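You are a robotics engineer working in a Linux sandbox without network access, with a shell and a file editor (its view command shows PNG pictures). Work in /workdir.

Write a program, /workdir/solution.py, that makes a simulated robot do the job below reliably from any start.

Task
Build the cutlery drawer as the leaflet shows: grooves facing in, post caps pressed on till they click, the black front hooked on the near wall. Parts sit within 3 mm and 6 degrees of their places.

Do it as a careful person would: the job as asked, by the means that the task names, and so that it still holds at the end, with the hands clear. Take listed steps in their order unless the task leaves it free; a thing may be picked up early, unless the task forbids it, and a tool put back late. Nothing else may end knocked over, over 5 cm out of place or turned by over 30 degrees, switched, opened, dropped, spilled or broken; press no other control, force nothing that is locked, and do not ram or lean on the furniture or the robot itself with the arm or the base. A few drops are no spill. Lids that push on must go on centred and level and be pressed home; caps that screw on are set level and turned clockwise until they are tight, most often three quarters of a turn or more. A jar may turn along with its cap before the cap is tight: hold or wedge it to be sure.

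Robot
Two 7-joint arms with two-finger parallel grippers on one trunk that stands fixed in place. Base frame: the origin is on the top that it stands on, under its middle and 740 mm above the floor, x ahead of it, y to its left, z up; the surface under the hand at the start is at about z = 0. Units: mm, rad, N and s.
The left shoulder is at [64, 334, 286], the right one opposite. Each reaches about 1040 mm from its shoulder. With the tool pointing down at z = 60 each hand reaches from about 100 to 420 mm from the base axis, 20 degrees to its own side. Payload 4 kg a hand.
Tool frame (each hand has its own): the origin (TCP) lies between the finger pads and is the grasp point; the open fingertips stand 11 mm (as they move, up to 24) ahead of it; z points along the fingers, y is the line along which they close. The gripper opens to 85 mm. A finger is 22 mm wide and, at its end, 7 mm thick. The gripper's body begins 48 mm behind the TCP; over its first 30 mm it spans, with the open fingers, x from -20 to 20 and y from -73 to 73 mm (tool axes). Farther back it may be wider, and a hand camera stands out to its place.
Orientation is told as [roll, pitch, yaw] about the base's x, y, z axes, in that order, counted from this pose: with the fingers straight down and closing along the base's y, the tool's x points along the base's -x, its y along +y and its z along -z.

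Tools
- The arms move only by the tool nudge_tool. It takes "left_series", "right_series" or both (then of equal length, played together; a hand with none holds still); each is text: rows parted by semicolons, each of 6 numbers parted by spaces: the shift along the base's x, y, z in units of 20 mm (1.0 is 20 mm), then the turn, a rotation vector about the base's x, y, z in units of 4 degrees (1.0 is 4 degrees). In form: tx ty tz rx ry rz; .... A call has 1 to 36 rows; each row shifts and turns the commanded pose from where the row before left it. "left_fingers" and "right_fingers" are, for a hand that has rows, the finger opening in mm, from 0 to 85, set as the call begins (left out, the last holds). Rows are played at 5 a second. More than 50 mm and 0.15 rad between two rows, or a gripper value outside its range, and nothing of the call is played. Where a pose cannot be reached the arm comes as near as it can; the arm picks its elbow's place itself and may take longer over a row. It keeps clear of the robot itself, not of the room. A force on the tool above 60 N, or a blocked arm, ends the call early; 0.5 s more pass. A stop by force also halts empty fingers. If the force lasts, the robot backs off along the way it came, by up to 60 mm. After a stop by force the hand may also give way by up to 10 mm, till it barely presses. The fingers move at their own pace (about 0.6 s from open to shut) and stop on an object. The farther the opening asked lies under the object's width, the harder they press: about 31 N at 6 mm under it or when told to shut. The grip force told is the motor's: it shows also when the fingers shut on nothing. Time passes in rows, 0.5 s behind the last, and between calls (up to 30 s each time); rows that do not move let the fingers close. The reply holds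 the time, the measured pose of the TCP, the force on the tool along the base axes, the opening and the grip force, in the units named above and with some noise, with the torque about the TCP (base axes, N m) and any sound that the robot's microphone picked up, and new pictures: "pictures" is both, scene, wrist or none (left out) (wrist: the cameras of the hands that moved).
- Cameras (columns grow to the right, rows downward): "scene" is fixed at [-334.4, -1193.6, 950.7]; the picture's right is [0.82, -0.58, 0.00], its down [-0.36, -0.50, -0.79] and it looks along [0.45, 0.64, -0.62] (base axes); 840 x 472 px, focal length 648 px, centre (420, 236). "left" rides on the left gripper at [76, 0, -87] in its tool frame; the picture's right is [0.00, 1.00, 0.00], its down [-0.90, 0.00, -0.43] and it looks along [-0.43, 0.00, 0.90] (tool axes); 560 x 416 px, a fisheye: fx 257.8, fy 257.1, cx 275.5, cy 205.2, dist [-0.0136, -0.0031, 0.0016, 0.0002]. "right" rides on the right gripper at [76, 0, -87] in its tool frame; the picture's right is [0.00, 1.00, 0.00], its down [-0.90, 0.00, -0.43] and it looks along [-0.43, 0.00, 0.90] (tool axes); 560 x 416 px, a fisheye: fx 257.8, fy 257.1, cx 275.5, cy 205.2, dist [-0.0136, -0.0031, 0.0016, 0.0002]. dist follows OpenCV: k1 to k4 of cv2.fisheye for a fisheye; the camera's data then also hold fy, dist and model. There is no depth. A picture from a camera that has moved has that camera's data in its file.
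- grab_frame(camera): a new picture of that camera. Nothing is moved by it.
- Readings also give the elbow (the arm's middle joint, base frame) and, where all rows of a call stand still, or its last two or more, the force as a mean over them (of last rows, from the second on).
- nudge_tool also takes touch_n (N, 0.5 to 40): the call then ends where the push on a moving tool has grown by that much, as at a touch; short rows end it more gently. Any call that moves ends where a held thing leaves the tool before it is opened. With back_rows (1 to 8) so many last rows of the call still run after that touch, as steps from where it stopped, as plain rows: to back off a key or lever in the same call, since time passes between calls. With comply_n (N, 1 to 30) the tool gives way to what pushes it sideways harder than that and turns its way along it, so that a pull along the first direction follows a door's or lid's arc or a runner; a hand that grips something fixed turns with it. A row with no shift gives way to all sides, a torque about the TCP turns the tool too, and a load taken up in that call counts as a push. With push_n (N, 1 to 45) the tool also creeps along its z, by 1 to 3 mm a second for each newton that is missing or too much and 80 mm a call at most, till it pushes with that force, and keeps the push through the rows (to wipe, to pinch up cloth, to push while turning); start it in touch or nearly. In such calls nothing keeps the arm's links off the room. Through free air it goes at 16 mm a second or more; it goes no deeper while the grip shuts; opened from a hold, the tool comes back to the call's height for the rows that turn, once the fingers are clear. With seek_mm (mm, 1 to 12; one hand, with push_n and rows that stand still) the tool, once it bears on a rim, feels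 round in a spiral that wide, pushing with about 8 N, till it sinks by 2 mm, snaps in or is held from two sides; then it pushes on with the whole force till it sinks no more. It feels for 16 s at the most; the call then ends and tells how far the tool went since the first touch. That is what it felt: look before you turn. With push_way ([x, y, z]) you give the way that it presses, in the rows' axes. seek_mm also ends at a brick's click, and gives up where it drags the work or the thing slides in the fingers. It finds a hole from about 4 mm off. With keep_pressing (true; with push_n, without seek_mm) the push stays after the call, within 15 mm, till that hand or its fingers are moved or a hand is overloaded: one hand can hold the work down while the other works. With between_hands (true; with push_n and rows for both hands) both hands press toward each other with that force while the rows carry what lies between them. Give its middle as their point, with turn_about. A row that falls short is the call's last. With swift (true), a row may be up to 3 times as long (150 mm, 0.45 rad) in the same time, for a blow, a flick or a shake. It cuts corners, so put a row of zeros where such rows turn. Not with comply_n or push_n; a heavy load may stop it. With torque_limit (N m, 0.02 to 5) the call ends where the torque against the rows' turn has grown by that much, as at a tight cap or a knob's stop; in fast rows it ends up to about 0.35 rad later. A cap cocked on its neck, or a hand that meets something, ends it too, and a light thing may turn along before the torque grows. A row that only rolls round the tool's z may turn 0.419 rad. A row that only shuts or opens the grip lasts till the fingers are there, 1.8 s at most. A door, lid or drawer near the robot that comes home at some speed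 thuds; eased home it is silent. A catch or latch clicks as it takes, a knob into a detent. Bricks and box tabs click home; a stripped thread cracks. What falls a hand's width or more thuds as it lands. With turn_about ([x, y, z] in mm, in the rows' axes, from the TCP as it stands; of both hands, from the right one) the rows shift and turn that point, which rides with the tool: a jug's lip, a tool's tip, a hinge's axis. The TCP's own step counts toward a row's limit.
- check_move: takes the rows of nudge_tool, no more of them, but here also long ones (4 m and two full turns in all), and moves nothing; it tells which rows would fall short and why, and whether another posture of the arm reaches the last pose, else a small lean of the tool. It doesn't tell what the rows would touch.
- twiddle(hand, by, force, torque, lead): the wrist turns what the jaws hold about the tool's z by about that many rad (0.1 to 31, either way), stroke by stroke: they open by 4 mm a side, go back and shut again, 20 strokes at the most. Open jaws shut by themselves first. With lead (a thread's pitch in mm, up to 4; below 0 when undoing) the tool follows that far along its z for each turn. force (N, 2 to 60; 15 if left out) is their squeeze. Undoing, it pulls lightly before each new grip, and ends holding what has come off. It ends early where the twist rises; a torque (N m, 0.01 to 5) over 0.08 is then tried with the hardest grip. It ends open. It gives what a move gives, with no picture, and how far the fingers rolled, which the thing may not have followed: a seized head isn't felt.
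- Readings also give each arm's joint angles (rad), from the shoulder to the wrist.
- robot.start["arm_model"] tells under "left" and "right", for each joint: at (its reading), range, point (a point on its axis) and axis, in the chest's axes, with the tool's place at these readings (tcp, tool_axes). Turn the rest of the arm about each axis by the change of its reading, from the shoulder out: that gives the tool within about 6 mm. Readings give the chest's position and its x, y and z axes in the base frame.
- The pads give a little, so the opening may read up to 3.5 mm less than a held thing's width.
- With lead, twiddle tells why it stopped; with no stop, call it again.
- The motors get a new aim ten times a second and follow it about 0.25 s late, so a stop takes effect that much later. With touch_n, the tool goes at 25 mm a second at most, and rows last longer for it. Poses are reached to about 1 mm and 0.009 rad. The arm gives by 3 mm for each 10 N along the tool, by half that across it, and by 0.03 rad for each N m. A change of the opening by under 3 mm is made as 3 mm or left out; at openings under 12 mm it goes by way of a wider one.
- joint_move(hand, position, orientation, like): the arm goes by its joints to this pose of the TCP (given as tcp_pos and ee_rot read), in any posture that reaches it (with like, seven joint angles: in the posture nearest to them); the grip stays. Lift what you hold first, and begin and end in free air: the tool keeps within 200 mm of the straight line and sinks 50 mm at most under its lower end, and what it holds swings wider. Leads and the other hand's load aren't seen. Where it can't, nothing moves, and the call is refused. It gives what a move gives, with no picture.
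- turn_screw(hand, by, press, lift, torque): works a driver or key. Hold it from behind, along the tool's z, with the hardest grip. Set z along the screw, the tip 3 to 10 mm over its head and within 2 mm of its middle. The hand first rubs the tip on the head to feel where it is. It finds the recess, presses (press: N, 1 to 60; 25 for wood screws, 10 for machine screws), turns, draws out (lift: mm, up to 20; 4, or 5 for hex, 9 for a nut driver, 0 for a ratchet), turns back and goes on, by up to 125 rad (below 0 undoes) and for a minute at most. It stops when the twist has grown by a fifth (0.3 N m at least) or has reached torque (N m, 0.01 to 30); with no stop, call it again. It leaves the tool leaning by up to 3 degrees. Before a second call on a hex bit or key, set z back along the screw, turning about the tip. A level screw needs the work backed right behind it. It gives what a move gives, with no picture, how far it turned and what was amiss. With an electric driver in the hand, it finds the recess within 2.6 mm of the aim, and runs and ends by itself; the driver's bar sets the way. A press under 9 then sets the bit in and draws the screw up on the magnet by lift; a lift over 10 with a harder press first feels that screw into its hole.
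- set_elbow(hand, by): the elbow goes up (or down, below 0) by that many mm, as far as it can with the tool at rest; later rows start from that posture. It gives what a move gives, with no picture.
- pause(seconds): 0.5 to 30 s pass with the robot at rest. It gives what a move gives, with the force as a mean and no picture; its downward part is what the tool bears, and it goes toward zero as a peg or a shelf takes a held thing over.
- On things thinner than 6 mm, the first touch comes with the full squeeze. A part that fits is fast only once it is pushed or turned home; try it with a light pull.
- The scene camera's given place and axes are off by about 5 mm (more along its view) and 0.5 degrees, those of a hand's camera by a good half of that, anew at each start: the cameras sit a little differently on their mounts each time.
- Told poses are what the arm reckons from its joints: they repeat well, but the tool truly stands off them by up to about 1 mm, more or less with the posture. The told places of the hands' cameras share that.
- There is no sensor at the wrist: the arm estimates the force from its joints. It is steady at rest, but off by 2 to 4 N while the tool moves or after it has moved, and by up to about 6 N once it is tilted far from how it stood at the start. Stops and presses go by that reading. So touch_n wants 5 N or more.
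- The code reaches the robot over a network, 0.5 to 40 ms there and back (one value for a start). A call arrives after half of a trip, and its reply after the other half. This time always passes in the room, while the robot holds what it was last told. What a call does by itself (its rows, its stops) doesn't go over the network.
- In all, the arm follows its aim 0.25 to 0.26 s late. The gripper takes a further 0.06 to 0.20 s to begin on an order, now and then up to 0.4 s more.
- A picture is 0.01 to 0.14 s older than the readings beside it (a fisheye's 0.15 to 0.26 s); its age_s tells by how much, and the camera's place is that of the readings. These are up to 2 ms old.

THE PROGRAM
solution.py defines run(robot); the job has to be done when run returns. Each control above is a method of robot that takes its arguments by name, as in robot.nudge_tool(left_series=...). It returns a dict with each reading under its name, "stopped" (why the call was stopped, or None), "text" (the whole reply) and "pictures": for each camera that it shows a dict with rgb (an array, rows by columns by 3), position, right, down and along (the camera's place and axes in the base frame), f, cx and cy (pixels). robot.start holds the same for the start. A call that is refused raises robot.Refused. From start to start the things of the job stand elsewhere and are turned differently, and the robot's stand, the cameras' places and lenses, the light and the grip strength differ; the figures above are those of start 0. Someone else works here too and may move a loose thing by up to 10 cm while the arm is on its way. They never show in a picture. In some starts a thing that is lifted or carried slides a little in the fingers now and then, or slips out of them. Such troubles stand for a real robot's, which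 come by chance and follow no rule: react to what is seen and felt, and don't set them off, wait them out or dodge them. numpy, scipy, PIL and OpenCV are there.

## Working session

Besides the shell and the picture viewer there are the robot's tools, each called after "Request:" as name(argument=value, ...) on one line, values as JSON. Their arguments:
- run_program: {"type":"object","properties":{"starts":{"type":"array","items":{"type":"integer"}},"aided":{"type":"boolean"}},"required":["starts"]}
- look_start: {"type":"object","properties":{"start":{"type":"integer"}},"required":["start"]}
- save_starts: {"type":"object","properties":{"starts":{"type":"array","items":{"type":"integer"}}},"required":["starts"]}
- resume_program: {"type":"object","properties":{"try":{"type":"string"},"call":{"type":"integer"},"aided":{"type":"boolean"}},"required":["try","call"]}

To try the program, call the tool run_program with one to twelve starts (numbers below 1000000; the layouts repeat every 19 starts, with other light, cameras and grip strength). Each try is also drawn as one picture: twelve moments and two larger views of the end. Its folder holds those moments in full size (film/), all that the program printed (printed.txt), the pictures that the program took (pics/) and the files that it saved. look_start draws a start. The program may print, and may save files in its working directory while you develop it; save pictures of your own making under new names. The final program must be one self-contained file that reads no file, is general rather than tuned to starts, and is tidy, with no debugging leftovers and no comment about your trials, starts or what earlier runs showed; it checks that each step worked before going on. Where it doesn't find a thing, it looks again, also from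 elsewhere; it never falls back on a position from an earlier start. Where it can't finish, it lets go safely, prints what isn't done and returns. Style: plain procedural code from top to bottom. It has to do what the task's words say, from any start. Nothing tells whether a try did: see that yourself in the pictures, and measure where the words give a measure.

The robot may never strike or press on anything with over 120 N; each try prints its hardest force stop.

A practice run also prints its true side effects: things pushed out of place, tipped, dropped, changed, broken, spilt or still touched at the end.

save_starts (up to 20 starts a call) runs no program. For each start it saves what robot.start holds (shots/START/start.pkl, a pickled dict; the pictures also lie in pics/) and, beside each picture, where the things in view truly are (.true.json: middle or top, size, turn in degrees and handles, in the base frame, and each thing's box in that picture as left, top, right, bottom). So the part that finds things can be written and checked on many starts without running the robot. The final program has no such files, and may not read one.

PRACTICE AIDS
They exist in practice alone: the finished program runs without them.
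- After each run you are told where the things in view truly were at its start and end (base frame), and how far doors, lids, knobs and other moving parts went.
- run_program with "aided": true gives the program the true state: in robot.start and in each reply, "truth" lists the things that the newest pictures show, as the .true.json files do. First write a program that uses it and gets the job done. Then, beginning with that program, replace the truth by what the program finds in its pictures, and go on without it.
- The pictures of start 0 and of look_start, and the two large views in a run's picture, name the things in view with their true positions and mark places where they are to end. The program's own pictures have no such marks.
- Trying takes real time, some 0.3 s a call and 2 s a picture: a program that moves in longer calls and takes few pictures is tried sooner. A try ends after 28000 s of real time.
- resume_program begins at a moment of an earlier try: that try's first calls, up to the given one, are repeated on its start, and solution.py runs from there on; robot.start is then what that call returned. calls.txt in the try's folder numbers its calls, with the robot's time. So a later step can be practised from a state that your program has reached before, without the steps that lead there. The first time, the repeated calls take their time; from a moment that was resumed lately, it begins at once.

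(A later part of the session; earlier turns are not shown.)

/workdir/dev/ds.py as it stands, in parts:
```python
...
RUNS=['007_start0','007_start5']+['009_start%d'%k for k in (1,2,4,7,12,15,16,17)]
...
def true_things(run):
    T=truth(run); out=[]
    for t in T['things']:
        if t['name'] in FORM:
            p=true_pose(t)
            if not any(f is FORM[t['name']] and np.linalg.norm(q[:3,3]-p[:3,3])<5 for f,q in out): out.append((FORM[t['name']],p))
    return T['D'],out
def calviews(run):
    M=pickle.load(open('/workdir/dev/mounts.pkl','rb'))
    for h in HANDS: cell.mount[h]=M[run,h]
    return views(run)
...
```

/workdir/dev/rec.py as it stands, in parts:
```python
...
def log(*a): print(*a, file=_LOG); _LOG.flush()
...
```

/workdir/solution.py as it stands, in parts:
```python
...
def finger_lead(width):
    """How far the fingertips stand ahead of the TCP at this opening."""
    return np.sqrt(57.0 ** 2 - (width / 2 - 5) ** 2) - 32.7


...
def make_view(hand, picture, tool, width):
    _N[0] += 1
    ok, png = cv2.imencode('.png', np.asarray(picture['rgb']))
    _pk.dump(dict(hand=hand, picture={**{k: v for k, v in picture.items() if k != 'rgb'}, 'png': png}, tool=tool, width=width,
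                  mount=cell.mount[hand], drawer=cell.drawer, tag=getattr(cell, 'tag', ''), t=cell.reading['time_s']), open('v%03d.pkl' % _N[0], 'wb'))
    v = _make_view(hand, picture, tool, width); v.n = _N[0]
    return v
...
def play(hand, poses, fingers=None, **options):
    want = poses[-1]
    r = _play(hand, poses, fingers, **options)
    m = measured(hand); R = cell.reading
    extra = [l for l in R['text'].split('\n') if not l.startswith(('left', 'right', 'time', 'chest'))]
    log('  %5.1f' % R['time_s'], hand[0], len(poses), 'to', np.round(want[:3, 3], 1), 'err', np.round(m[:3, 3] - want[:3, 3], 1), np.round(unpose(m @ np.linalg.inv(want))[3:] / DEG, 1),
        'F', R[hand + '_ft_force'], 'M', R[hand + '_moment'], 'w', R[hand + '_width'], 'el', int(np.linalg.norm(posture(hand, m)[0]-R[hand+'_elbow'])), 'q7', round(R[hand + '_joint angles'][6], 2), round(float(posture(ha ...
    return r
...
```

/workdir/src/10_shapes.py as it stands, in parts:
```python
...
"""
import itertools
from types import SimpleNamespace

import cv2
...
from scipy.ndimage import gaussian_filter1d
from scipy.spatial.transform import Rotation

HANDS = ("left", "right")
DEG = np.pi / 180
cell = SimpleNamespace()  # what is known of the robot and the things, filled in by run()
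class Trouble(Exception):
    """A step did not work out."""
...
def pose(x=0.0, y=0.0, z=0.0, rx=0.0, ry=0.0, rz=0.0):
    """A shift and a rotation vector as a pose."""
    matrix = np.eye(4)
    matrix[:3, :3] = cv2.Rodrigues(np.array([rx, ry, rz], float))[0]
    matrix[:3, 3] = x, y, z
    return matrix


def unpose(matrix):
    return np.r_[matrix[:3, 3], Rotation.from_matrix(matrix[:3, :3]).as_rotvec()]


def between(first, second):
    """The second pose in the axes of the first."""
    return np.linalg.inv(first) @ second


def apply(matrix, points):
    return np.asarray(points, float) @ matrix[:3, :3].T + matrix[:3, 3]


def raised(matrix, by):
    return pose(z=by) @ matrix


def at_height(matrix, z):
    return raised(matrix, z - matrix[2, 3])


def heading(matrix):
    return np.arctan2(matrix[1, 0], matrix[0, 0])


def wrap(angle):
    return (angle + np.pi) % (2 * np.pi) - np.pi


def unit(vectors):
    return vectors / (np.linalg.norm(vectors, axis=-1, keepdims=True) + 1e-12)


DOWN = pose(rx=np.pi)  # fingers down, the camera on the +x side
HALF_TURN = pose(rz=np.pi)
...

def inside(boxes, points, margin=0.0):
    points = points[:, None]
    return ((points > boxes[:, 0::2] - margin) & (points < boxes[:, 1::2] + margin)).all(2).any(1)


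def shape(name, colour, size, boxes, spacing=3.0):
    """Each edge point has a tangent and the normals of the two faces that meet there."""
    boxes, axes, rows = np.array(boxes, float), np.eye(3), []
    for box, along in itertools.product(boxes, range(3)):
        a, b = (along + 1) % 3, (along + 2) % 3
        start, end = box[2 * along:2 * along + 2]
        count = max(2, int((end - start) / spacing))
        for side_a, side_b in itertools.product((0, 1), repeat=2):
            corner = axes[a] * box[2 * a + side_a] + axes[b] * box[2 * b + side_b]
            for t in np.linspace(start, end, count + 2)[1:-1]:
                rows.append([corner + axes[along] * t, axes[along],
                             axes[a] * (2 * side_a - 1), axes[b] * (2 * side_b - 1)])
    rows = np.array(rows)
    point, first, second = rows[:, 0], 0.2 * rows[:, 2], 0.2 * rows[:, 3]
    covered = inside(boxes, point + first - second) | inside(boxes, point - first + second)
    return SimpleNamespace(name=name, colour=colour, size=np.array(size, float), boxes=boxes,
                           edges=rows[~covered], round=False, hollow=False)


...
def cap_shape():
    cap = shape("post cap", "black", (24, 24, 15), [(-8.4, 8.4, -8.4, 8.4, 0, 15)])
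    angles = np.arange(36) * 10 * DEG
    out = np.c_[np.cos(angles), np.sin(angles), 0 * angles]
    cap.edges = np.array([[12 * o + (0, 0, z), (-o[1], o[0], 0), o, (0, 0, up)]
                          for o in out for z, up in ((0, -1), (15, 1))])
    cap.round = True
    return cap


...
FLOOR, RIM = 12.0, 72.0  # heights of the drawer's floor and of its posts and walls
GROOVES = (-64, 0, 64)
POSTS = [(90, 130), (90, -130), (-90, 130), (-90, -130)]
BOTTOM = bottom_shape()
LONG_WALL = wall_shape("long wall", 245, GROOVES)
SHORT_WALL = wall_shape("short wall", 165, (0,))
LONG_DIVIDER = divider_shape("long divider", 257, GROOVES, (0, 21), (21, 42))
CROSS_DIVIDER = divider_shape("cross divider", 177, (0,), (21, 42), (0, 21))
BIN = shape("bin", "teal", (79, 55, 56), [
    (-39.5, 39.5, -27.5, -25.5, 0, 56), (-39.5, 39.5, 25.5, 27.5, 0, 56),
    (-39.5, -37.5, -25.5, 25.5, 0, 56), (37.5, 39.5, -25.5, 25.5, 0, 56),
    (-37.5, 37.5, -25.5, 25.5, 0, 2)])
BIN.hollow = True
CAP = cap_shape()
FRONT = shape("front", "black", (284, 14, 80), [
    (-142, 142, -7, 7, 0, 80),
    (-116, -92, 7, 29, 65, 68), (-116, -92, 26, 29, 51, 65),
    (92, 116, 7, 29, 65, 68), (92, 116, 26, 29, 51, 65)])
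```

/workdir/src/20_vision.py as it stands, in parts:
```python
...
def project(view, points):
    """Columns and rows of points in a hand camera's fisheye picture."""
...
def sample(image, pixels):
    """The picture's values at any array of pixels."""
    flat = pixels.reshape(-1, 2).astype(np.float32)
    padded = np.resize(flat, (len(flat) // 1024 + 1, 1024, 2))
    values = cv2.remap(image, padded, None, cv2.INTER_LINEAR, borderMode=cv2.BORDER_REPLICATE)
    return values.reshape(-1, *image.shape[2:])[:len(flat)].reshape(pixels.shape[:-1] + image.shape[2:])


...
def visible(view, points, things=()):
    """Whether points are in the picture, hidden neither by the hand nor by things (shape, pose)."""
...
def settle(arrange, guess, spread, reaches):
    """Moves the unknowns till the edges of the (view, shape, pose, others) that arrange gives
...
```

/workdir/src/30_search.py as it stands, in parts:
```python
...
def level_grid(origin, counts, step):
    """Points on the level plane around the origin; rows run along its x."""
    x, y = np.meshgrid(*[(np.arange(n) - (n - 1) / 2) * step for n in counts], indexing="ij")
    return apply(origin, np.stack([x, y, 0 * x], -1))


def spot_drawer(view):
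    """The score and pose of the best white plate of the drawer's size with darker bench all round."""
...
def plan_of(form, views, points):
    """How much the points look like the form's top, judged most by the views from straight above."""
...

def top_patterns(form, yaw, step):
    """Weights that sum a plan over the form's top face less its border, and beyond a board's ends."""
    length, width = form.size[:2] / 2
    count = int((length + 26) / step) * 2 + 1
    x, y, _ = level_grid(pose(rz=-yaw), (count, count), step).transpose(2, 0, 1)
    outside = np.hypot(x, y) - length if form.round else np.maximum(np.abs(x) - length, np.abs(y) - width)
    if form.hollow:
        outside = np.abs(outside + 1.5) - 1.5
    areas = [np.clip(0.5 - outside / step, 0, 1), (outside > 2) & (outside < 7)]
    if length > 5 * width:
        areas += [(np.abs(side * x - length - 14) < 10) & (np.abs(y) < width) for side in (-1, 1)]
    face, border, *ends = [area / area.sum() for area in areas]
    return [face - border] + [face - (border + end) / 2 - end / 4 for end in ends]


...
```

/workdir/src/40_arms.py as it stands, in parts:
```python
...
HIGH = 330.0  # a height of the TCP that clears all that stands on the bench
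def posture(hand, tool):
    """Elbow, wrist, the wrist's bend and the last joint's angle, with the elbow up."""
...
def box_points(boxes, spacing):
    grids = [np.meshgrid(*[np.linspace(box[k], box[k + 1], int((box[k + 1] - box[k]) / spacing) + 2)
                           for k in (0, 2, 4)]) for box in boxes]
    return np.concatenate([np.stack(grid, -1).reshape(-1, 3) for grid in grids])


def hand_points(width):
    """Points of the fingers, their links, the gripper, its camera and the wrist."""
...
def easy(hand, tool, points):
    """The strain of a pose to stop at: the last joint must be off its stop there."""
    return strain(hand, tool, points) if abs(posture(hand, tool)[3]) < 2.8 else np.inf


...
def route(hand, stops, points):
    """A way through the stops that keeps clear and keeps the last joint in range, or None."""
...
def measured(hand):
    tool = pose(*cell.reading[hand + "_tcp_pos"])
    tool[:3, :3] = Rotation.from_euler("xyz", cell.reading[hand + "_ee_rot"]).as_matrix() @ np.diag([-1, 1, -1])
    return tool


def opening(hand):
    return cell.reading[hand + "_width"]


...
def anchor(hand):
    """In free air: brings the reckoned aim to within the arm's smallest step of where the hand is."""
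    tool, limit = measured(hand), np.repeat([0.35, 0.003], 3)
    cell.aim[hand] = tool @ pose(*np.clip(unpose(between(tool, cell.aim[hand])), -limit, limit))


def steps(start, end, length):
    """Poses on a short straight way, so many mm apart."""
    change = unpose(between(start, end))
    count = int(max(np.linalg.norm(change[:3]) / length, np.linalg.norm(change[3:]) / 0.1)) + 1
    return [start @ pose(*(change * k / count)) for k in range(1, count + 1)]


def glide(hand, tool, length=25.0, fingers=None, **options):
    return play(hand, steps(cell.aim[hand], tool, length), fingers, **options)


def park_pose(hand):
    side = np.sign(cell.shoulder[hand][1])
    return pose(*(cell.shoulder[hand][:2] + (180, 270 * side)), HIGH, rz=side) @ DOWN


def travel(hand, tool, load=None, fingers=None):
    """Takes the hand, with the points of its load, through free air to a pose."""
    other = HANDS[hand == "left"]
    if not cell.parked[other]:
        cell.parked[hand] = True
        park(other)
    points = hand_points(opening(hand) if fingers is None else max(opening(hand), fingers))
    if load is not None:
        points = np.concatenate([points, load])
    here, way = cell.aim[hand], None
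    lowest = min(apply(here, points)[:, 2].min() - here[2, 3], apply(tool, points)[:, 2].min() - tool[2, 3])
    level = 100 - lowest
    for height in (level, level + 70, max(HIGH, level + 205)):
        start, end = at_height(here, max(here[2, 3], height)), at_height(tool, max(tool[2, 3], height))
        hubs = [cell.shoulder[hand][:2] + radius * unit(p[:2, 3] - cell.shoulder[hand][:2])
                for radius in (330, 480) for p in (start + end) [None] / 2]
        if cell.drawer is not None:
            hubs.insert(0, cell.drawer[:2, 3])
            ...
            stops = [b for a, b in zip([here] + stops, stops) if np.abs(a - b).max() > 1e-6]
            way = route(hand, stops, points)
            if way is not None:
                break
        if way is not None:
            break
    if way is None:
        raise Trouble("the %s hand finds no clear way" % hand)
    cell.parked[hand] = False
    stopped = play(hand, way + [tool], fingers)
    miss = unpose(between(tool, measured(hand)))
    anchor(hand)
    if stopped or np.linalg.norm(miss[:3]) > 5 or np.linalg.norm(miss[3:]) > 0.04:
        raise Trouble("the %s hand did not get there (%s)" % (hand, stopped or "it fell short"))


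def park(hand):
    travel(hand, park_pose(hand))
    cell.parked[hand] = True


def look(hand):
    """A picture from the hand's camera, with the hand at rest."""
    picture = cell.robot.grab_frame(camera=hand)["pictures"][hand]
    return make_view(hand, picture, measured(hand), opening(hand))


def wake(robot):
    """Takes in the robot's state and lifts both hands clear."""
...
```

```bash
cd /workdir && python - <<'E'
p='/workdir/src/30_search.py'; s=open(p).read()
old=s[s.index("def top_patterns("):]
new='''def top_pattern(form, yaw, step):
    """Weights that sum a plan over the form's top face, less its border and what is beyond a board's ends."""
    length, width = form.size[:2] / 2
    count = int((length + 26) / step) * 2 + 1
    x, y, _ = np.abs(level_grid(pose(rz=-yaw), (count, count), step)).transpose(2, 0, 1)
    outside = np.hypot(x, y) - length if form is CAP else np.maximum(x - length, y - width)
    if form is BIN:
        outside = np.abs(outside + 1.5) - 1.5
    areas = [(1, np.clip(0.5 - outside / step, 0, 1)), (-1, (outside > 2) & (outside < 7))]
    if length > 5 * width:
        areas.append((-0.8, (np.abs(x - length - 14) < 10) & (y < width)))
    return sum(weight * area / area.sum() for weight, area in areas)


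def spot(form, views, origin, extent, step=2.0):
    """What looks like the form in an area around the origin, each with its score."""
    points = level_grid(at_height(origin, form.size[2] + 2), [int(e / step) for e in extent], step)
    plan = plan_of(form, views, points)
    yaws = [0.0] if form is CAP else np.linspace(0, np.pi, 2 * int(form.size[0] / 4), endpoint=False)
    best, best_yaw = np.full(plan.shape, -1.0), np.zeros(plan.shape)
    for yaw in yaws:
        score = cv2.filter2D(plan, -1, top_pattern(form, yaw, step), borderType=cv2.BORDER_CONSTANT)
        best_yaw[score > best] = yaw
        best = np.maximum(best, score)
    peaks = (best >= cv2.dilate(best, np.ones((9, 9)))) & (best > 0.25)
    return [SimpleNamespace(form=form, at=pose(*point[:2], 2, rz=heading(origin) + yaw), score=score)
            for score, point, yaw in zip(best[peaks], points[peaks], best_yaw[peaks])]


def assembly(drawer):
    """The bottom and all that is built on it, as shapes and poses."""
    return [(BOTTOM, drawer)] + [(form, drawer @ local) for form, local in cell.built]


def scenery(but=None):
    return assembly(cell.drawer) + [(part.form, part.at) for part in cell.loose if part is not but]


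def overlaps(part, form, at):
    """Whether the part, seen from above, covers some of another thing."""
    length, width = part.form.size[:2] / 2
    points = apply(between(at, part.at), box_points([(-length, length, -width, width, 0, 0)], 4))
    return (np.abs(points[:, :2]) < form.size[:2] / 2 - 3 * (form is CAP)).all(1).any()


def take_stock(views, wanted, origin, extent):
    """Adds the likeliest loose parts in an area to the stock, one for each of the wanted forms."""
    wanted = list(wanted)
    finds = [part for form in FORMS if form in wanted for part in spot(form, views, origin, extent)]
    for part in sorted(finds, key=lambda part: -part.score):
        taken = [(BOTTOM, cell.drawer)] + [(other.form, other.at) for other in cell.loose]
        if part.form in wanted and not any(overlaps(part, *other) for other in taken):
            wanted.remove(part.form)
            cell.loose.append(part)
            measure(part, sorted(views, key=lambda view: np.linalg.norm(view.camera[:3, 3] - part.at[:3, 3]))[:2])


def outline_found(form, edges, found):
    """How well the outline of the form's top was found, 0 to 1."""
    top = edges[:, 0, 2] > form.size[2] - 0.1
    ends = top & (np.abs(edges[:, 0, 0]) > form.size[0] / 2 - 0.6)
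    shares = [found[part].sum() / (part.sum() + 1) for part in (top, top if form is CAP else ends)]
    return np.sqrt(shares[0] * shares[1])


def grooves_seen(form, at, views):
    """How much darker a wall's top is at its grooves than across from them."""
    marks = np.array([[(x + dx, y, form.size[2]) for x in form.cuts for dx in (-1.5, 0, 1.5)] for y in (3.2, -3.2)])
    darker = 0.0
    for view in views:
        points = apply(at, marks)
        shown = visible(view, points[0]) & visible(view, points[1])
        light = np.log(sample(view.rgb[..., 1], project(view, points)) + 5)
        darker += ((light[1] - light[0]) * shown).mean()
    return darker


def measure(part, views):
    """Fits a standing part to the views and finds which way it faces. Returns how well it fits."""
    form, others, fits = part.form, scenery(part), []
    for start in [part.at, part.at @ HALF_TURN][:1 + (form is FRONT)]:
        values, edges, found = settle(
            lambda v: [(view, form, start @ pose(*v[:3], rz=v[3]), others) for view in views],
            np.zeros(4), (5, 5, 2, 0 if form is CAP else 0.06), (6, 4, 2, 1.5))
        fits.append((found.mean(), outline_found(form, edges, found), start @ pose(*values[:3], rz=values[3])))
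    _, quality, part.at = max(fits, key=lambda fit: fit[0])
    if form.cuts and grooves_seen(form, part.at, views) < 0:
        part.at = part.at @ HALF_TURN
    return quality
'''
s=s.replace(old,new); open(p,'w').write(s)
p='/workdir/src/10_shapes.py'; s=open(p).read()
s=s.replace("BIN.hollow = True\n","").replace("    cap.round = True\n","")
s=s.replace("""    return SimpleNamespace(name=name, colour=colour, size=np.array(size, float), boxes=boxes,
                           edges=rows[~covered], round=False, hollow=False)""","""    return Shape(name, colour, np.array(size, float), boxes, rows[~covered])""")
s=s.replace('''def inside(boxes''','''@dataclass(eq=False)
class Shape:
    name: str
    colour: str
    size: np.ndarray
    boxes: np.ndarray
    edges: np.ndarray
    cuts: tuple = ()


def inside(boxes''')
s=s.replace("import itertools\n","import itertools\nfrom dataclasses import dataclass\n")
s+="FORMS = [LONG_WALL, SHORT_WALL, LONG_DIVIDER, CROSS_DIVIDER, BIN, CAP, FRONT]\n"
open(p,'w').write(s)
E
cat >> dev/ds.py <<'E'
def setwhite(V,D):
    cell.white={}
    for h in HANDS:
        v=[v for v in V if v.hand==h and v.tag=='cal'][0]
        P=apply(D,box_points([(-70,70,-110,110,12.2,12.3)],10)); ok=visible(v,P)
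        cell.white[h]=np.median(sample(v.rgb,project(v,P[ok])),0)
WANT=[LONG_WALL]*2+[SHORT_WALL]*2+[LONG_DIVIDER]+[CROSS_DIVIDER]*3+[BIN]*2+[CAP]*4+[FRONT]
E
cat > /tmp/b.py <<'E'
exec(open('/workdir/dev/ds.py').read())
for r in RUNS[int(sys.argv[1]):int(sys.argv[2])]:
    V=calviews(r); D,T=true_things(r); setwhite(V,D)
    W=[v for v in V if v.tag!='cal']; cell.drawer=D; cell.built=[]; cell.loose=[]
    t0=time.time(); take_stock(W,WANT,D@pose(-100,-40),(620,1300))
    out=[]
    for p in cell.loose:
        g,t=min([(g,t) for g,t in T if g is p.form],key=lambda c:np.linalg.norm(c[1][:3,3]-p.at[:3,3]))
        e=unpose(between(t,p.at)); y=abs(wrap(heading(p.at)-heading(t)))/DEG
        if p.form in (LONG_DIVIDER,CROSS_DIVIDER,BIN): y=min(y,180-y)
        if p.form is CAP: y=0
        out.append('%s %.2f:%.0f/%.0f'%(p.form.name[:2]+p.form.name[-2:],p.score,np.linalg.norm(e[:3]),y))
    print(r,'%.0fs'%(time.time()-t0),len(out),' '.join(out))
E
python /tmp/b.py 0 5 > /tmp/o1 & python /tmp/b.py 5 10 > /tmp/o2; wait; cat /tmp/o1 /tmp/o2
```

```text
007_start0 15s 15 loll 0.77:2/0 crer 0.76:1/0 loll 0.73:1/0 poap 0.66:2/0 biin 0.66:2/0 shll 0.65:1/0 shll 0.62:1/0 loer 0.62:2/0 poap 0.62:2/0 poap 0.62:1/0 crer 0.61:1/0 biin 0.55:0/1 crer 0.53:1/0 frnt 0.51:1/0 poap 0.50:2/0
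007_start5 15s 15 loll 0.79:1/0 loll 0.78:1/0 shll 0.72:2/0 frnt 0.69:1/0 shll 0.68:2/0 crer 0.67:2/0 loer 0.62:1/0 biin 0.60:1/0 poap 0.60:2/0 poap 0.59:4/0 crer 0.58:2/0 crer 0.57:1/0 poap 0.56:3/0 poap 0.52:1/0 biin 0.45:4/1
009_start1 15s 15 loll 0.80:4/0 loll 0.74:2/0 poap 0.69:1/0 shll 0.68:1/0 crer 0.68:1/0 poap 0.68:1/0 poap 0.67:2/0 frnt 0.66:2/0 shll 0.66:1/0 poap 0.65:1/0 loer 0.65:3/0 biin 0.63:1/0 crer 0.58:1/0 biin 0.52:4/1 crer 0.50:1/0
009_start2 13s 15 shll 0.66:2/0 shll 0.66:2/0 crer 0.65:3/0 frnt 0.64:1/0 poap 0.60:3/0 biin 0.59:3/1 biin 0.58:3/0 loer 0.57:1/0 poap 0.57:2/0 crer 0.57:3/0 poap 0.55:3/0 crer 0.54:3/0 loll 0.54:1/0 loll 0.52:1/0 poap 0.51:2/0
009_start4 17s 15 crer 0.73:2/0 shll 0.72:1/0 frnt 0.68:1/0 loll 0.68:1/0 poap 0.68:2/0 poap 0.68:1/0 loll 0.66:0/0 poap 0.66:3/0 loer 0.64:0/0 shll 0.64:1/0 crer 0.63:2/0 crer 0.60:2/0 poap 0.60:3/0 biin 0.54:3/1 biin 0.44:3/0
009_start7 14s 15 loll 0.78:1/0 loll 0.76:1/0 crer 0.72:1/0 poap 0.71:1/0 shll 0.70:2/0 poap 0.68:1/0 poap 0.68:1/0 frnt 0.65:1/0 loer 0.64:1/0 shll 0.64:2/0 poap 0.61:2/0 crer 0.59:1/0 biin 0.57:1/1 crer 0.54:1/0 biin 0.48:1/2
009_start12 16s 15 loll 0.78:1/0 loll 0.77:1/0 poap 0.76:1/0 poap 0.74:3/0 poap 0.73:0/0 loer 0.71:1/0 frnt 0.70:1/0 biin 0.62:1/0 crer 0.61:3/0 poap 0.61:2/0 biin 0.60:2/0 shll 0.55:3/0 crer 0.49:1/0 shll 0.45:1/0 crer 0.35:4/0
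009_start15 15s 15 loll 0.76:1/0 loll 0.76:1/0 poap 0.71:1/0 crer 0.69:2/0 poap 0.67:1/0 loer 0.65:1/0 shll 0.62:4/0 shll 0.62:2/0 poap 0.61:2/0 frnt 0.57:2/0 poap 0.57:4/0 crer 0.55:3/0 biin 0.53:1/0 crer 0.53:3/0 biin 0.52:3/0
009_start16 15s 15 poap 0.75:1/0 loll 0.74:1/1 poap 0.74:1/0 loll 0.74:1/0 shll 0.73:2/0 poap 0.72:2/0 crer 0.70:2/0 shll 0.69:2/0 biin 0.61:3/0 loer 0.60:1/0 biin 0.59:4/0 frnt 0.58:0/0 crer 0.56:1/0 poap 0.55:2/0 crer 0.52:2/0
009_start17 15s 15 loll 0.73:2/0 poap 0.73:1/0 frnt 0.70:2/0 poap 0.69:1/0 loll 0.68:3/0 crer 0.68:2/0 loer 0.68:3/0 poap 0.66:5/0 shll 0.64:1/0 poap 0.64:4/0 shll 0.63:2/0 biin 0.57:3/0 biin 0.55:2/0 crer 0.55:1/0 crer 0.39:2/0
```

```bash
cd /workdir && python - <<'E'
p='/workdir/src/40_arms.py'; s=open(p).read()
old=s[s.index("    here, way = cell.aim[hand], None"):s.index("    cell.parked[hand] = False\n    stopped")]
new='''    way = next(filter(None, (route(hand, stops, points) for stops in detours(hand, tool, points))), None)
    if way is None:
        raise Trouble("the %s hand finds no clear way" % hand)
'''
s=s.replace(old,new)
s=s.replace('''def travel(hand''','''def detours(hand, tool, points):
    """Stops on the way to a pose: up, across and down; first straight and low, then round and high."""
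    here, base = cell.aim[hand], cell.shoulder[hand][:2]
    level = 100 - min(apply(p, points)[:, 2].min() - p[2, 3] for p in (here, tool))
    outward = unit((here[:2, 3] + tool[:2, 3]) / 2 - base)
    hubs = [] if cell.drawer is None else [cell.drawer[:2, 3]]
    for height in (level, level + 70, max(HIGH, level + 205)):
        start, end = (at_height(p, max(p[2, 3], height)) for p in (here, tool))
        for hub in [None] + hubs + [base + 330 * outward, base + 480 * outward]:
            turn = [] if hub is None else [pose(*(hub - p[:2, 3])) @ p for p in (start, end)]
            stops = [start] + turn + [end, tool]
            yield [b for a, b in zip([here] + stops, stops) if np.abs(a - b).max() > 1e-6] or [tool]


def travel(hand''')
open(p,'w').write(s)
E
cat > src/50_steps.py <<'E'


# ---------------------------------------------------------------- getting to know the bench

def viewpoint(hand, point, height, yaws):
    """The easiest pose that has the hand's camera over the point, or as near to that as the arm can."""
    points, outward = hand_points(85), unit(point[:2] - cell.shoulder[hand][:2])
    for shift in (0, 30, -30, 60, -60, 100, -100, 150, -150, 200, -200):
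        tools = [pose(*(point[:2] + shift * outward), height, rz=yaw) @ pose(-25) @ DOWN for yaw in yaws]
        costs = [easy(hand, tool, points) + 0.1 * abs(wrap(heading(tool) - heading(cell.aim[hand]))) for tool in tools]
        if np.isfinite(min(costs)):
            return tools[int(np.argmin(costs))]
    raise Trouble("the %s hand cannot look there" % hand)


def nearest_hand(point):
    return min(HANDS, key=lambda hand: np.linalg.norm(point[:2] - cell.shoulder[hand][:2]))


def look_over(hand, point, height, yaws=np.arange(8) * np.pi / 4):
    travel(hand, viewpoint(hand, point, height, yaws), fingers=85)
    return look(hand)


def find_drawer():
    """Finds the drawer's bottom from high up and returns the views taken."""
    views = []
    for x, y in ((365, 250), (365, 480), (520, 200)):
        for hand in HANDS[::-1]:
            cell.parked = dict.fromkeys(HANDS, True)
            views.append(look_over(hand, np.array([x, y * np.sign(cell.shoulder[hand][1])]), 400, [0]))
        cell.parked = dict.fromkeys(HANDS, False)
        score, drawer = max((spot_drawer(view) for view in views[-2:]), key=lambda find: find[0])
        if score > 0.55:
            cell.drawer = drawer
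            return views
    raise Trouble("the drawer's bottom was not found")


def calibrate(hand, views):
    """Finds how the hand's camera truly sits, and its white, from views of the drawer's bottom."""
    def arrange(values):
        for view in views:
            view.camera = view.told @ pose(*values[:6])
        return [(view, BOTTOM, cell.drawer @ pose(*values[6:9], rz=values[9]), ()) for view in near]

    near = [view for view in views if np.linalg.norm(view.tool[:2, 3] - cell.drawer[:2, 3]) < 600]
    values, _, found = settle(arrange, np.zeros(10), (3, 3, 4, 0.007, 0.007, 0.007, 8, 8, 1, 0.05), (8, 5, 3, 2, 1.5))
    if found.mean() < 0.5:
        raise Trouble("the %s camera does not make out the drawer's bottom" % hand)
    cell.mount[hand], cell.drawer = pose(*values[:6]), arrange(values)[0][2]
    plate = apply(cell.drawer, box_points([(-70, 70, -110, 110, FLOOR, FLOOR)], 10))
    cell.white[hand] = np.median([np.median(sample(view.rgb, project(view, plate[visible(view, plate)])), 0)
                                  for view in near if visible(view, plate).sum() > 100], 0)


def survey():
    """Looks over the drawer and round it with both hands, and takes stock of the loose parts."""
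    views = find_drawer()
    spots = apply(cell.drawer, [(-40, -440, 0), (-80, -280, 0), (-180, -80, 0), (-180, 90, 0), (-20, 325, 0)])
    for hand in HANDS[::-1]:
        for point in spots:
            if nearest_hand(point) == hand and point[1] < cell.drawer[1, 3]:
                views.append(look_over(hand, point, 240, [0, 0.8, -0.8]))
        for yaw, height in ((np.pi / 2, 215), (0, 130), (-np.pi / 2, 215)):
            views.append(look_over(hand, cell.drawer[:3, 3], height, [heading(cell.drawer) + yaw]))
        for point in spots:
            if nearest_hand(point) == hand and point[1] >= cell.drawer[1, 3]:
                views.append(look_over(hand, point, 240, [0, 0.8, -0.8]))
        calibrate(hand, [view for view in views if view.hand == hand])
    take_stock(views, [form for form, _ in SEATS], cell.drawer @ pose(-100, -40), (620, 1300))


# ---------------------------------------------------------------- choosing a grip

SEATS = [  # the leaflet's steps in order, in the drawer's frame
    (LONG_WALL, pose(90, 0, FLOOR, rz=np.pi / 2)), (LONG_WALL, pose(-90, 0, FLOOR, rz=-np.pi / 2)),
    (SHORT_WALL, pose(0, 130, FLOOR, rz=np.pi)), (SHORT_WALL, pose(0, -130, FLOOR)),
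    (LONG_DIVIDER, pose(0, 0, FLOOR, rz=np.pi / 2)),
    *[(CROSS_DIVIDER, pose(0, y, FLOOR)) for y in GROOVES],
    (BIN, pose(-44, 32, FLOOR)), (BIN, pose(44, -32, FLOOR)),
    *[(CAP, pose(x, y, RIM)) for x, y in POSTS],
    (FRONT, pose(-110, 0, 7, rz=-np.pi / 2))]


def handling(depth, spare, offsets, turns, rims):
    return SimpleNamespace(depth=depth, spare=spare, offsets=offsets, turns=turns, rims=rims)


# For each form: how far down the fingertips take it, how much wider they open, where along it they may
# take it, in how many turns it fits its seat, and the heights at which its foot meets something to enter.
HANDLING = {
    LONG_WALL: handling(30, 18, (0, 18, -18), 1, (RIM,)),
    SHORT_WALL: handling(30, 18, (0, 18, -18), 1, (RIM,)),
    LONG_DIVIDER: handling(24, 20, (0, 25, -25), 2, (RIM,)),
    CROSS_DIVIDER: handling(24, 20, (20, -20), 2, (RIM, 54, 33)),
    BIN: handling(12, 16, (0,), 2, (RIM, 54)),
    CAP: handling(12, 16, (0,), 12, (80,)),
    FRONT: handling(12, 20, (0, 15, -15, 30, -30), 1, (21,))}


def grips(form):
    """Tool poses in the part's frame, each with a cost."""
    way, width = HANDLING[form], form.size[1]
    turns = np.arange(0, 360, 15 if form is CAP else 180) * DEG
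    for offset, turn, tilt in itertools.product(way.offsets, turns, (0, 5, -5, 9, -9, 16, -16, 24, -24, 32, -32)):
        tips = pose(offset, 0, form.size[2] - way.depth + 11 * abs(np.sin(tilt * DEG)), rz=turn)
        yield abs(offset) / 40 + abs(tilt) / 8, tips @ pose(ry=tilt * DEG) @ DOWN @ pose(z=-finger_lead(width))


def bumps(tool, points, things):
    """Whether the points of a hand that comes straight down to this pose meet one of the things."""
    points = apply(tool, points)
    points = points[points[:, 2] < 95]
    return any(inside(form.boxes if form is not CAP else np.array([[-12, 12, -12, 12, 0, 15]]),
                      apply(np.linalg.inv(at), points), 1.5).any()
               for form, at in things if np.linalg.norm(at[:2, 3] - tool[:2, 3]) < 330)


def plan_grip(part, seat):
    """The hand, the grip and the turn of the seat that are easiest both at the part and at the seat."""
    form, way = part.form, HANDLING[part.form]
    wide, plans = hand_points(form.size[1] + way.spare), []
    hull = wide[::7]
    seats = [seat @ pose(rz=2 * np.pi * k / way.turns) for k in range(way.turns)]
    for hand, (cost, grip) in itertools.product(HANDS, grips(form)):
        cost += easy(hand, part.at @ grip, hull) + 0.3 * cell.parked[hand]
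        cost += 0.1 * abs(wrap(heading(part.at @ grip) - heading(cell.aim[hand])))
        if np.isfinite(cost):
            for turned in seats:
                tool = cell.drawer @ turned @ grip
                twist = abs(posture(hand, tool)[3] - posture(hand, part.at @ grip)[3])
                plans.append((cost + easy(hand, tool, hull) + 0.08 * twist, hand, grip, turned))
    for cost, hand, grip, turned in sorted(plans, key=lambda plan: plan[0]):
        ends = (part.at @ grip, scenery(part)), (cell.drawer @ turned @ grip, assembly(cell.drawer))
        if np.isfinite(cost) and all(np.isfinite(easy(hand, raised(tool, up), wide)) and not bumps(raised(tool, up), wide, things)
                                     for tool, things in ends for up in (0, 25, 80)):
            return hand, grip, turned
    raise Trouble("no grip takes the %s to its place" % form.name)


# ---------------------------------------------------------------- picking up

def search_again(part):
    """Looks round where a part was last seen, and takes stock there anew."""
    centre = part.at[:3, 3]
    views = [look_over(nearest_hand(centre), centre + shift, 230) for shift in ((0, 45, 0), (0, -45, 0))]
    near = [other for other in cell.loose if np.linalg.norm(other.at[:2, 3] - centre[:2]) < 60]
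    cell.loose = [other for other in cell.loose if not any(other is one for one in near)]
    take_stock(views, missing(), pose(*centre[:2]), (560, 560))


def missing():
    """The forms of the parts that are neither built in nor in stock."""
    forms = [form for form, _ in SEATS[len(cell.built):]]
    for part in cell.loose:
        forms.remove(part.form)
    return forms


def pick_up(form, seat):
    """Takes a part of this form and lifts it. Returns the hand, the part's pose in it and the seat's turn."""
    way, width = HANDLING[form], form.size[1]
    for _ in range(8):
        parts = [part for part in cell.loose if part.form is form]
        if not parts:
            raise Trouble("no %s was found" % form.name)
        part = min(parts, key=lambda part: np.linalg.norm(part.at[:2, 3] - (cell.drawer @ seat)[:2, 3]))
        hand, grip, turned = plan_grip(part, seat)
        above = raised(part.at @ grip, 80)
        travel(hand, above, fingers=max(45, width + way.spare))
        quality = measure(part, [look(hand)])
        trace("pre", form.name, hand, quality, np.round(unpose(between(above, raised(part.at @ grip, 80))), 2), np.round(unpose(part.at), 2), np.round(unpose(between(DOWN, grip)), 2))
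        if quality < 0.45:
            search_again(part)
            continue
        chosen, grip, turned = plan_grip(part, seat)
        change = unpose(between(above, raised(part.at @ grip, 80)))
        if chosen != hand or np.linalg.norm(change[:3]) > 15 or np.linalg.norm(change[3:]) > 0.2:
            continue
        tool = part.at @ grip
        play(hand, steps(cell.aim[hand], raised(tool, 60), 25) + steps(raised(tool, 60), raised(tool, way.depth + 4), 25), width + way.spare)
        anchor(hand)
        if not glide(hand, tool, 5, touch_n=7):
            play(hand, [cell.aim[hand]] * 3, max(0, width - 8))
            held = between(measured(hand), part.at)
            if abs(opening(hand) - width) < 3.6:
                cell.loose.remove(part)
                if not play(hand, steps(tool, raised(tool, 20), 7) + steps(raised(tool, 20), raised(tool, 100), 27)):
                    return hand, held, turned
        raise Trouble("the grip failed")
    raise Trouble("the %s could not be taken" % form.name)


# ---------------------------------------------------------------- fitting a part

def sight(hand, form, held):
    """Measures the drawer and the held part in one picture. Returns the part's pose in the hand."""
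    view = look(hand)
    values, _, found = settle(
        lambda v: [(view, form, view.tool @ pose(*v) @ held, ())],
        np.zeros(6), (3, 1, 1.5, 0.003, 0.01, 0.008), (10, 6, 3, 2, 1.5))
    trace("held", np.round(values[:3], 2), np.round(values[3:] / DEG, 2), len(found), round(found.mean(), 2))
    held = pose(*values) @ held
    sight_drawer(view, [(form, view.tool @ held)])
    return held


def sight_drawer(view, others):
    """Measures the drawer anew, so that it is known as this view sees it."""
    def arrange(values):
        things = assembly(cell.drawer @ pose(*values))
        return [(view, form, at, [other for other in things + others if other[1] is not at]) for form, at in things]

    values, _, found = settle(arrange, np.zeros(6), (2, 2, 1, 0.002, 0.002, 0.008), (5, 3, 2, 1.5))
    trace("drawer", np.round(values[:3], 2), np.round(values[3:] / DEG, 2), len(found), round(found.mean(), 2))
    cell.drawer = cell.drawer @ pose(*values)


def gaps(boxes, points):
    """The level distance of each point from the nearest box at its height; negative inside."""
    outside = np.maximum(boxes[:, 0::2] - points[:, None], points[:, None] - boxes[:, 1::2])
    level = np.hypot(*np.maximum(outside[..., :2], 0).transpose(2, 0, 1)) + np.minimum(outside[..., :2].max(2), 0)
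    return np.where(outside[..., 2] < -1, level, 99).min(1)


def roomiest(form, seat, foot):
    """The pose over the seat, with the foot at this height, that leaves the most room to what is built."""
    start = at_height(seat, foot)
    if form is CAP:
        return start

    def rooms(values):
        at = start @ pose(*values[:2], rz=values[2] / form.size[0] * 2)
        return [np.r_[gaps(other.boxes, apply(between(local, at), form.edges[mine, 0])),
                      gaps(form.boxes, apply(between(at, local), other.edges[theirs, 0]))] for other, local, mine, theirs in near]

    near = []
    for other, local in assembly(np.eye(4)):
        mine = gaps(other.boxes, apply(between(local, start), form.edges[:, 0])) < 3.5
        theirs = gaps(form.boxes, apply(between(start, local), other.edges[:, 0])) < 3.5
        near.append((other, local, mine, theirs))
    best = minimize(lambda v: np.log(np.exp(-2 * np.concatenate(rooms(v))).sum() + 1e-3) + 0.02 * v @ v, np.zeros(3), method="Powell",
                    options={"xtol": 0.02, "ftol": 1e-3}).x
    trace("room", foot, np.round(best, 2), np.round(np.concatenate(rooms(best) + [[9]]).min(), 2))
    return start @ pose(*best[:2], rz=best[2] / form.size[0] * 2)


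def wiggle(form, at, drop, size):
    """Poses of a part that feels its way down by so much, in small circles."""
    turns = np.arange(1, 13) * 2.4
    swing = 0 if form is CAP else 0.8 * size / form.size[0]
    poses = [raised(at, -drop * min(1, (k + 1) / 9)) @ pose(size * np.cos(t), size * np.sin(t), rz=swing * np.sin(1.7 * t))
             for k, t in enumerate(turns)]
    return poses + [raised(at, -drop)] * 2


def ease_in(hand, form, held, seat):
    """Lowers the held part into its seat, past one rim after the other."""
    def tool(local):
        return cell.drawer @ local @ np.linalg.inv(held)

    def foot():
        return between(cell.drawer, measured(hand) @ held)[2, 3]

    for rim in HANDLING[form].rims:
        entry = at_height(roomiest(form, seat, rim - 5), rim + 2)
        glide(hand, tool(entry), 5, touch_n=12)
        if rim >= RIM:
            anchor(hand)
            glide(hand, tool(entry))
        trace("at rim", rim, np.round(unpose(between(cell.drawer @ entry, measured(hand) @ held)), 3))
        for size in (0.8, 1.3, 2.0):
            play(hand, [tool(local) for local in wiggle(form, entry if size < 1 else raised(entry, -2.5), 5.5 if size < 1 else 3, size)])
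            trace("wiggled", size, round(foot() - rim, 2), np.round(unpose(between(cell.drawer @ entry, measured(hand) @ held))[3:] / DEG, 2))
            if foot() < rim - 2.2:
                break
    end = roomiest(form, seat, seat[2, 3])
    glide(hand, tool(raised(end, 4)), 5, touch_n=12)
    glide(hand, tool(raised(end, -9 if form is CAP else -2.5)), 2, touch_n=35 if form is CAP else 10)
    trace("seated", round(foot() - seat[2, 3], 2))
    return end


def fit_part(form, seat):
    hand, held, seat = pick_up(form, seat)
    load = apply(held, form.edges[::5, 0])
    hover = at_height(seat, 94 if form in (CAP, FRONT) else 82)
    travel(hand, cell.drawer @ hover @ np.linalg.inv(held), load)
    held = sight(hand, form, held)
    end = ease_in(hand, form, held, seat)
    tool = cell.drawer @ end @ np.linalg.inv(held)
    play(hand, [tool] * 3, form.size[1] + HANDLING[form].spare)
    glide(hand, raised(tool, 40), 14)
    glide(hand, raised(tool, 85), fingers=max(45, opening(hand)))
    view = look(hand)
    sight_drawer(view, [(form, cell.drawer @ end)])
    values, edges, found = settle(lambda v: [(view, form, cell.drawer @ end @ pose(*v), assembly(cell.drawer))],
                                  np.zeros(6), (1.5, 1.5, 1.5, 0.005, 0.005, 0.01), (5, 3, 2, 1.5))
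    trace("built", np.round(values[:3], 2), np.round(values[3:] / DEG, 2), len(found), round(found.mean(), 2), round(outline_found(form, edges, found), 2))
    cell.built.append((form, end @ pose(*values[:2], rz=values[5])))


def run(robot):
    wake(robot)
    cell.built, cell.loose, cell.white = [], [], {}
    try:
        survey()
        for form, seat in SEATS:
            fit_part(form, seat)
    except Trouble as trouble:
        print("Not done:", trouble)
    for hand in HANDS:
        park(hand)
E
sed -i 's/^from scipy.spatial.transform/from scipy.optimize import minimize\nfrom scipy.spatial.transform/' src/10_shapes.py
cat > dev/rec.py <<'E'


# ======== development harness (not part of the final program) ========
import pickle as _pk, time as _tm, os as _os, re as _re
_make_view = make_view
_N = [0]
def _state():
    return dict(mount=dict(cell.mount), drawer=cell.drawer, white=dict(getattr(cell, 'white', {})), aim=dict(cell.aim), parked=dict(cell.parked),
                built=[(FORMS.index(f), l) for f, l in getattr(cell, 'built', [])], loose=[(FORMS.index(p.form), p.at) for p in getattr(cell, 'loose', [])],
                shoulder=cell.shoulder, twist_sign=cell.twist_sign)
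def make_view(hand, picture, tool, width):
    _N[0] += 1
    ok, png = cv2.imencode('.png', np.asarray(picture['rgb']))
    import sys
    f = sys._getframe(2)
    _pk.dump(dict(hand=hand, picture={**{k: v for k, v in picture.items() if k != 'rgb'}, 'png': png}, tool=tool, width=width,
                  mount=cell.mount[hand], drawer=cell.drawer, tag=f.f_code.co_name, t=cell.reading['time_s'], state=_state(),
                  held=f.f_locals.get('held'), end=f.f_locals.get('end'), form=getattr(f.f_locals.get('form'), 'name', None)), open('v%03d.pkl' % _N[0], 'wb'))
    log('  view', _N[0], f.f_code.co_name)
    v = _make_view(hand, picture, tool, width); v.n = _N[0]
    return v
_LOG = open('log.txt', 'w')
def log(*a): print(*a, file=_LOG); _LOG.flush()
def trace(*a): log('#', *[round(float(x), 2) if isinstance(x, (float, np.floating)) else x for x in a])
np.set_printoptions(suppress=True, linewidth=200)
_play = play
def play(hand, poses, fingers=None, **options):
    want = poses[-1]
    r = _play(hand, poses, fingers, **options)
    m = measured(hand); R = cell.reading
    extra = [l for l in R['text'].split('\n') if l.strip() and not l.startswith(('left_', 'right_', 'time', 'chest'))]
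    log('  %5.1f' % R['time_s'], hand[0], len(poses), 'to', np.round(want[:3, 3], 1), 'err', np.round(m[:3, 3] - want[:3, 3], 1), np.round(unpose(m @ np.linalg.inv(want))[3:] / DEG, 1),
        'F', R[hand + '_ft_force'], 'M', R[hand + '_moment'], 'w', R[hand + '_width'], options or '', [e[:130] for e in extra] or '')
    return r
_fit_part = fit_part
def fit_part(form, seat):
    log('=====', len(cell.built), form.name, cell.reading['time_s'])
    _pk.dump(_state(), open('s%02d.pkl' % len(cell.built), 'wb'))
    return _fit_part(form, seat)
E
cat > mk.sh <<'E'
#!/bin/bash
cd /workdir; cat src/[1-9]*.py dev/rec.py "$@" > solution.py; python -m pyflakes solution.py 2>/dev/null || python -m py_compile solution.py
E
chmod +x mk.sh; ./mk.sh
cat > /tmp/b.py <<'E'
exec(open('/workdir/dev/ds.py').read())
np.set_printoptions(suppress=True, linewidth=200)
def trace(*a): print('#',*a)
cell.shoulder={'left':np.array([60,330,286.]),'right':np.array([60,-330,286.])}
cell.aim={h:park_pose(h) for h in HANDS}; cell.parked={h:True for h in HANDS}
for r in RUNS[:4]:
    D,T=true_things(r); cell.drawer=D; cell.built=[]; cell.loose=[SimpleNamespace(form=f,at=a) for f,a in T]
    print(r)
    for form,seat in SEATS:
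        parts=[p for p in cell.loose if p.form is form]
        part=min(parts,key=lambda part: np.linalg.norm(part.at[:2, 3] - (cell.drawer @ seat)[:2, 3]))
        t0=time.time()
        try:
            h,g,t=plan_grip(part,seat); print('  ',form.name,np.round(part.at[:2,3]),h,'off',round(g[0,3]),'tilt',np.round(np.degrees(np.arccos(-g[2,2]))),'%.1fs'%(time.time()-t0))
        except Trouble as e: print('  ',e)
        if r==RUNS[0]:
            t0=time.time()
            for rim in HANDLING[form].rims: roomiest(form,seat,rim-5)
            roomiest(form,seat,seat[2,3]); print(round(time.time()-t0,1))
        cell.loose=[p for p in cell.loose if p is not part]; cell.built.append((form,seat))
E
python /tmp/b.py
```

```text
007_start0
   long wall [345.  45.] right off 0 tilt 0.0 0.0s
# room 67.0 [-0.   -0.02 -0.  ] 0.78
# room 12.0 [ 0.   -0.02 -0.  ] 0.78
0.0
   long wall [290.  45.] left off 0 tilt 0.0 0.0s
# room 67.0 [ 0.   -0.02 -0.  ] 0.78
# room 12.0 [-0.   -0.02 -0.  ] 0.78
0.0
   short wall [ 260. -480.] right off 2 tilt 5.0 0.0s
# room 67.0 [-0.   -0.01 -0.  ] 0.79
# room 12.0 [ 0.   -0.02  0.  ] 0.78
0.0
   short wall [ 260. -524.] right off 0 tilt 0.0 0.0s
# room 67.0 [-0.   -0.01 -0.  ] 0.79
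# room 12.0 [ 0.   -0.02  0.  ] 0.78
0.0
   long divider [400.  45.] right off 0 tilt 0.0 0.1s
# room 67.0 [0. 0. 0.] 0.5
# room 12.0 [0. 0. 0.] 0.5
0.0
   cross divider [ 260. -568.] right off 20 tilt 0.0 0.0s
# room 67.0 [0. 0. 0.] 0.5
# room 49 [0. 0. 0.] 0.5
# room 28 [0. 0. 0.] 0.5
# room 12.0 [0. 0. 0.] 0.5
0.1
   cross divider [ 260. -612.] right off 20 tilt 0.0 0.0s
# room 67.0 [0. 0. 0.] 0.5
# room 49 [0. 0. 0.] 0.5
# room 28 [0. 0. 0.] 0.5
# room 12.0 [0. 0. 0.] 0.5
0.1
   cross divider [ 260. -656.] right off 20 tilt 0.0 0.0s
# room 67.0 [0. 0. 0.] 0.5
# room 49 [0. 0. 0.] 0.5
# room 28 [0. 0. 0.] 0.5
# room 12.0 [0. 0. 0.] 0.5
0.1
   bin [ 404. -544.] right off 0 tilt 0.0 0.0s
# room 67.0 [4.95 0.   0.  ] 6.45
# room 49 [ 0.08  0.   -0.  ] 1.42
# room 12.0 [0.08 0.   0.  ] 1.42
0.1
   bin [ 316. -754.] right off 0 tilt 0.0 0.0s
# room 67.0 [-4.94 -0.   -0.  ] 6.44
# room 49 [-0.08 -0.   -0.  ] 1.42
# room 12.0 [-0.08 -0.    0.  ] 1.42
0.1
   post cap [ 183. -135.] left off 0 tilt 0.0 0.4s
0.0
   post cap [ 155. -422.] right off 7 tilt 24.0 0.1s
0.0
   post cap [ 129. -199.] left off 0 tilt 0.0 0.2s
0.0
   post cap [ 167. -263.] left off -6 tilt 16.0 0.2s
0.0
   front [216.  45.] left off 0 tilt 0.0 0.0s
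# room 16 [ 0.78 -0.28  0.01] 0.71
# room 7.0 [-0.02 -0.53  0.  ] 0.47
0.1
007_start5
   long wall [345. 545.] left off 0 tilt 0.0 0.0s
   long wall [290. 545.] left off 4 tilt 9.0 0.0s
   short wall [260.  20.] left off 0 tilt 0.0 0.0s
   short wall [260. -24.] right off 0 tilt 0.0 0.0s
   long divider [400. 545.] left off 0 tilt 0.0 0.0s
   cross divider [260. -68.] right off -20 tilt 0.0 0.0s
   cross divider [ 260. -112.] left off 20 tilt 0.0 0.0s
   cross divider [ 260. -156.] left off 20 tilt 0.0 0.0s
   no grip takes the bin to its place
   bin [ 415. -135.] right off 0 tilt 0.0 0.0s
   post cap [194. 288.] right off 3 tilt 16.0 0.3s
   post cap [192. 204.] right off 0 tilt 0.0 0.4s
   post cap [122. 232.] right off 2 tilt 5.0 0.1s
   post cap [132. 178.] right off 0 tilt 0.0 0.3s
   front [216. 545.] left off 17 tilt 5.0 0.0s
009_start1
   long wall [395. 495.] left off 0 tilt 0.0 0.0s
   long wall [340. 495.] left off 0 tilt 0.0 0.0s
   short wall [310. -30.] left off 0 tilt 0.0 0.0s
   short wall [310. -74.] right off 0 tilt 0.0 0.0s
   long divider [450. 495.] left off 0 tilt 0.0 0.0s
   cross divider [ 310. -118.] right off -20 tilt 0.0 0.0s
   cross divider [ 310. -162.] right off -20 tilt 0.0 0.0s
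   cross divider [ 310. -206.] left off -20 tilt 0.0 0.0s
   bin [ 441. -242.] right off 0 tilt 0.0 0.0s
   bin [ 274. -301.] left off 0 tilt 0.0 0.0s
   post cap [219. 272.] left off -2 tilt 16.0 0.4s
   post cap [223. 170.] right off 0 tilt 0.0 0.5s
   post cap [186. 219.] right off 0 tilt 0.0 0.3s
   post cap [162. 147.] right off 0 tilt 0.0 0.4s
   front [266. 495.] left off 0 tilt 0.0 0.0s
009_start2
   long wall [345.  45.] right off 0 tilt 0.0 0.0s
   long wall [290.  45.] left off 0 tilt 0.0 0.0s
   short wall [ 260. -480.] right off 2 tilt 5.0 0.0s
   short wall [ 260. -524.] right off 0 tilt 0.0 0.0s
   long divider [400.  45.] right off 0 tilt 0.0 0.1s
   cross divider [ 260. -568.] right off 20 tilt 0.0 0.0s
   cross divider [ 260. -612.] right off 20 tilt 0.0 0.0s
   cross divider [ 260. -656.] right off 20 tilt 0.0 0.0s
   bin [ 400. -728.] right off 0 tilt 0.0 0.0s
   bin [ 282. -768.] right off 0 tilt 0.0 0.0s
   post cap [ 152. -159.] left off 0 tilt 0.0 0.3s
   post cap [ 186. -358.] right off 5 tilt 24.0 0.1s
   post cap [ 164. -234.] left off 0 tilt 0.0 0.3s
   post cap [ 121. -265.] left off -5 tilt 16.0 0.1s
   front [216.  45.] left off 0 tilt 0.0 0.0s
```

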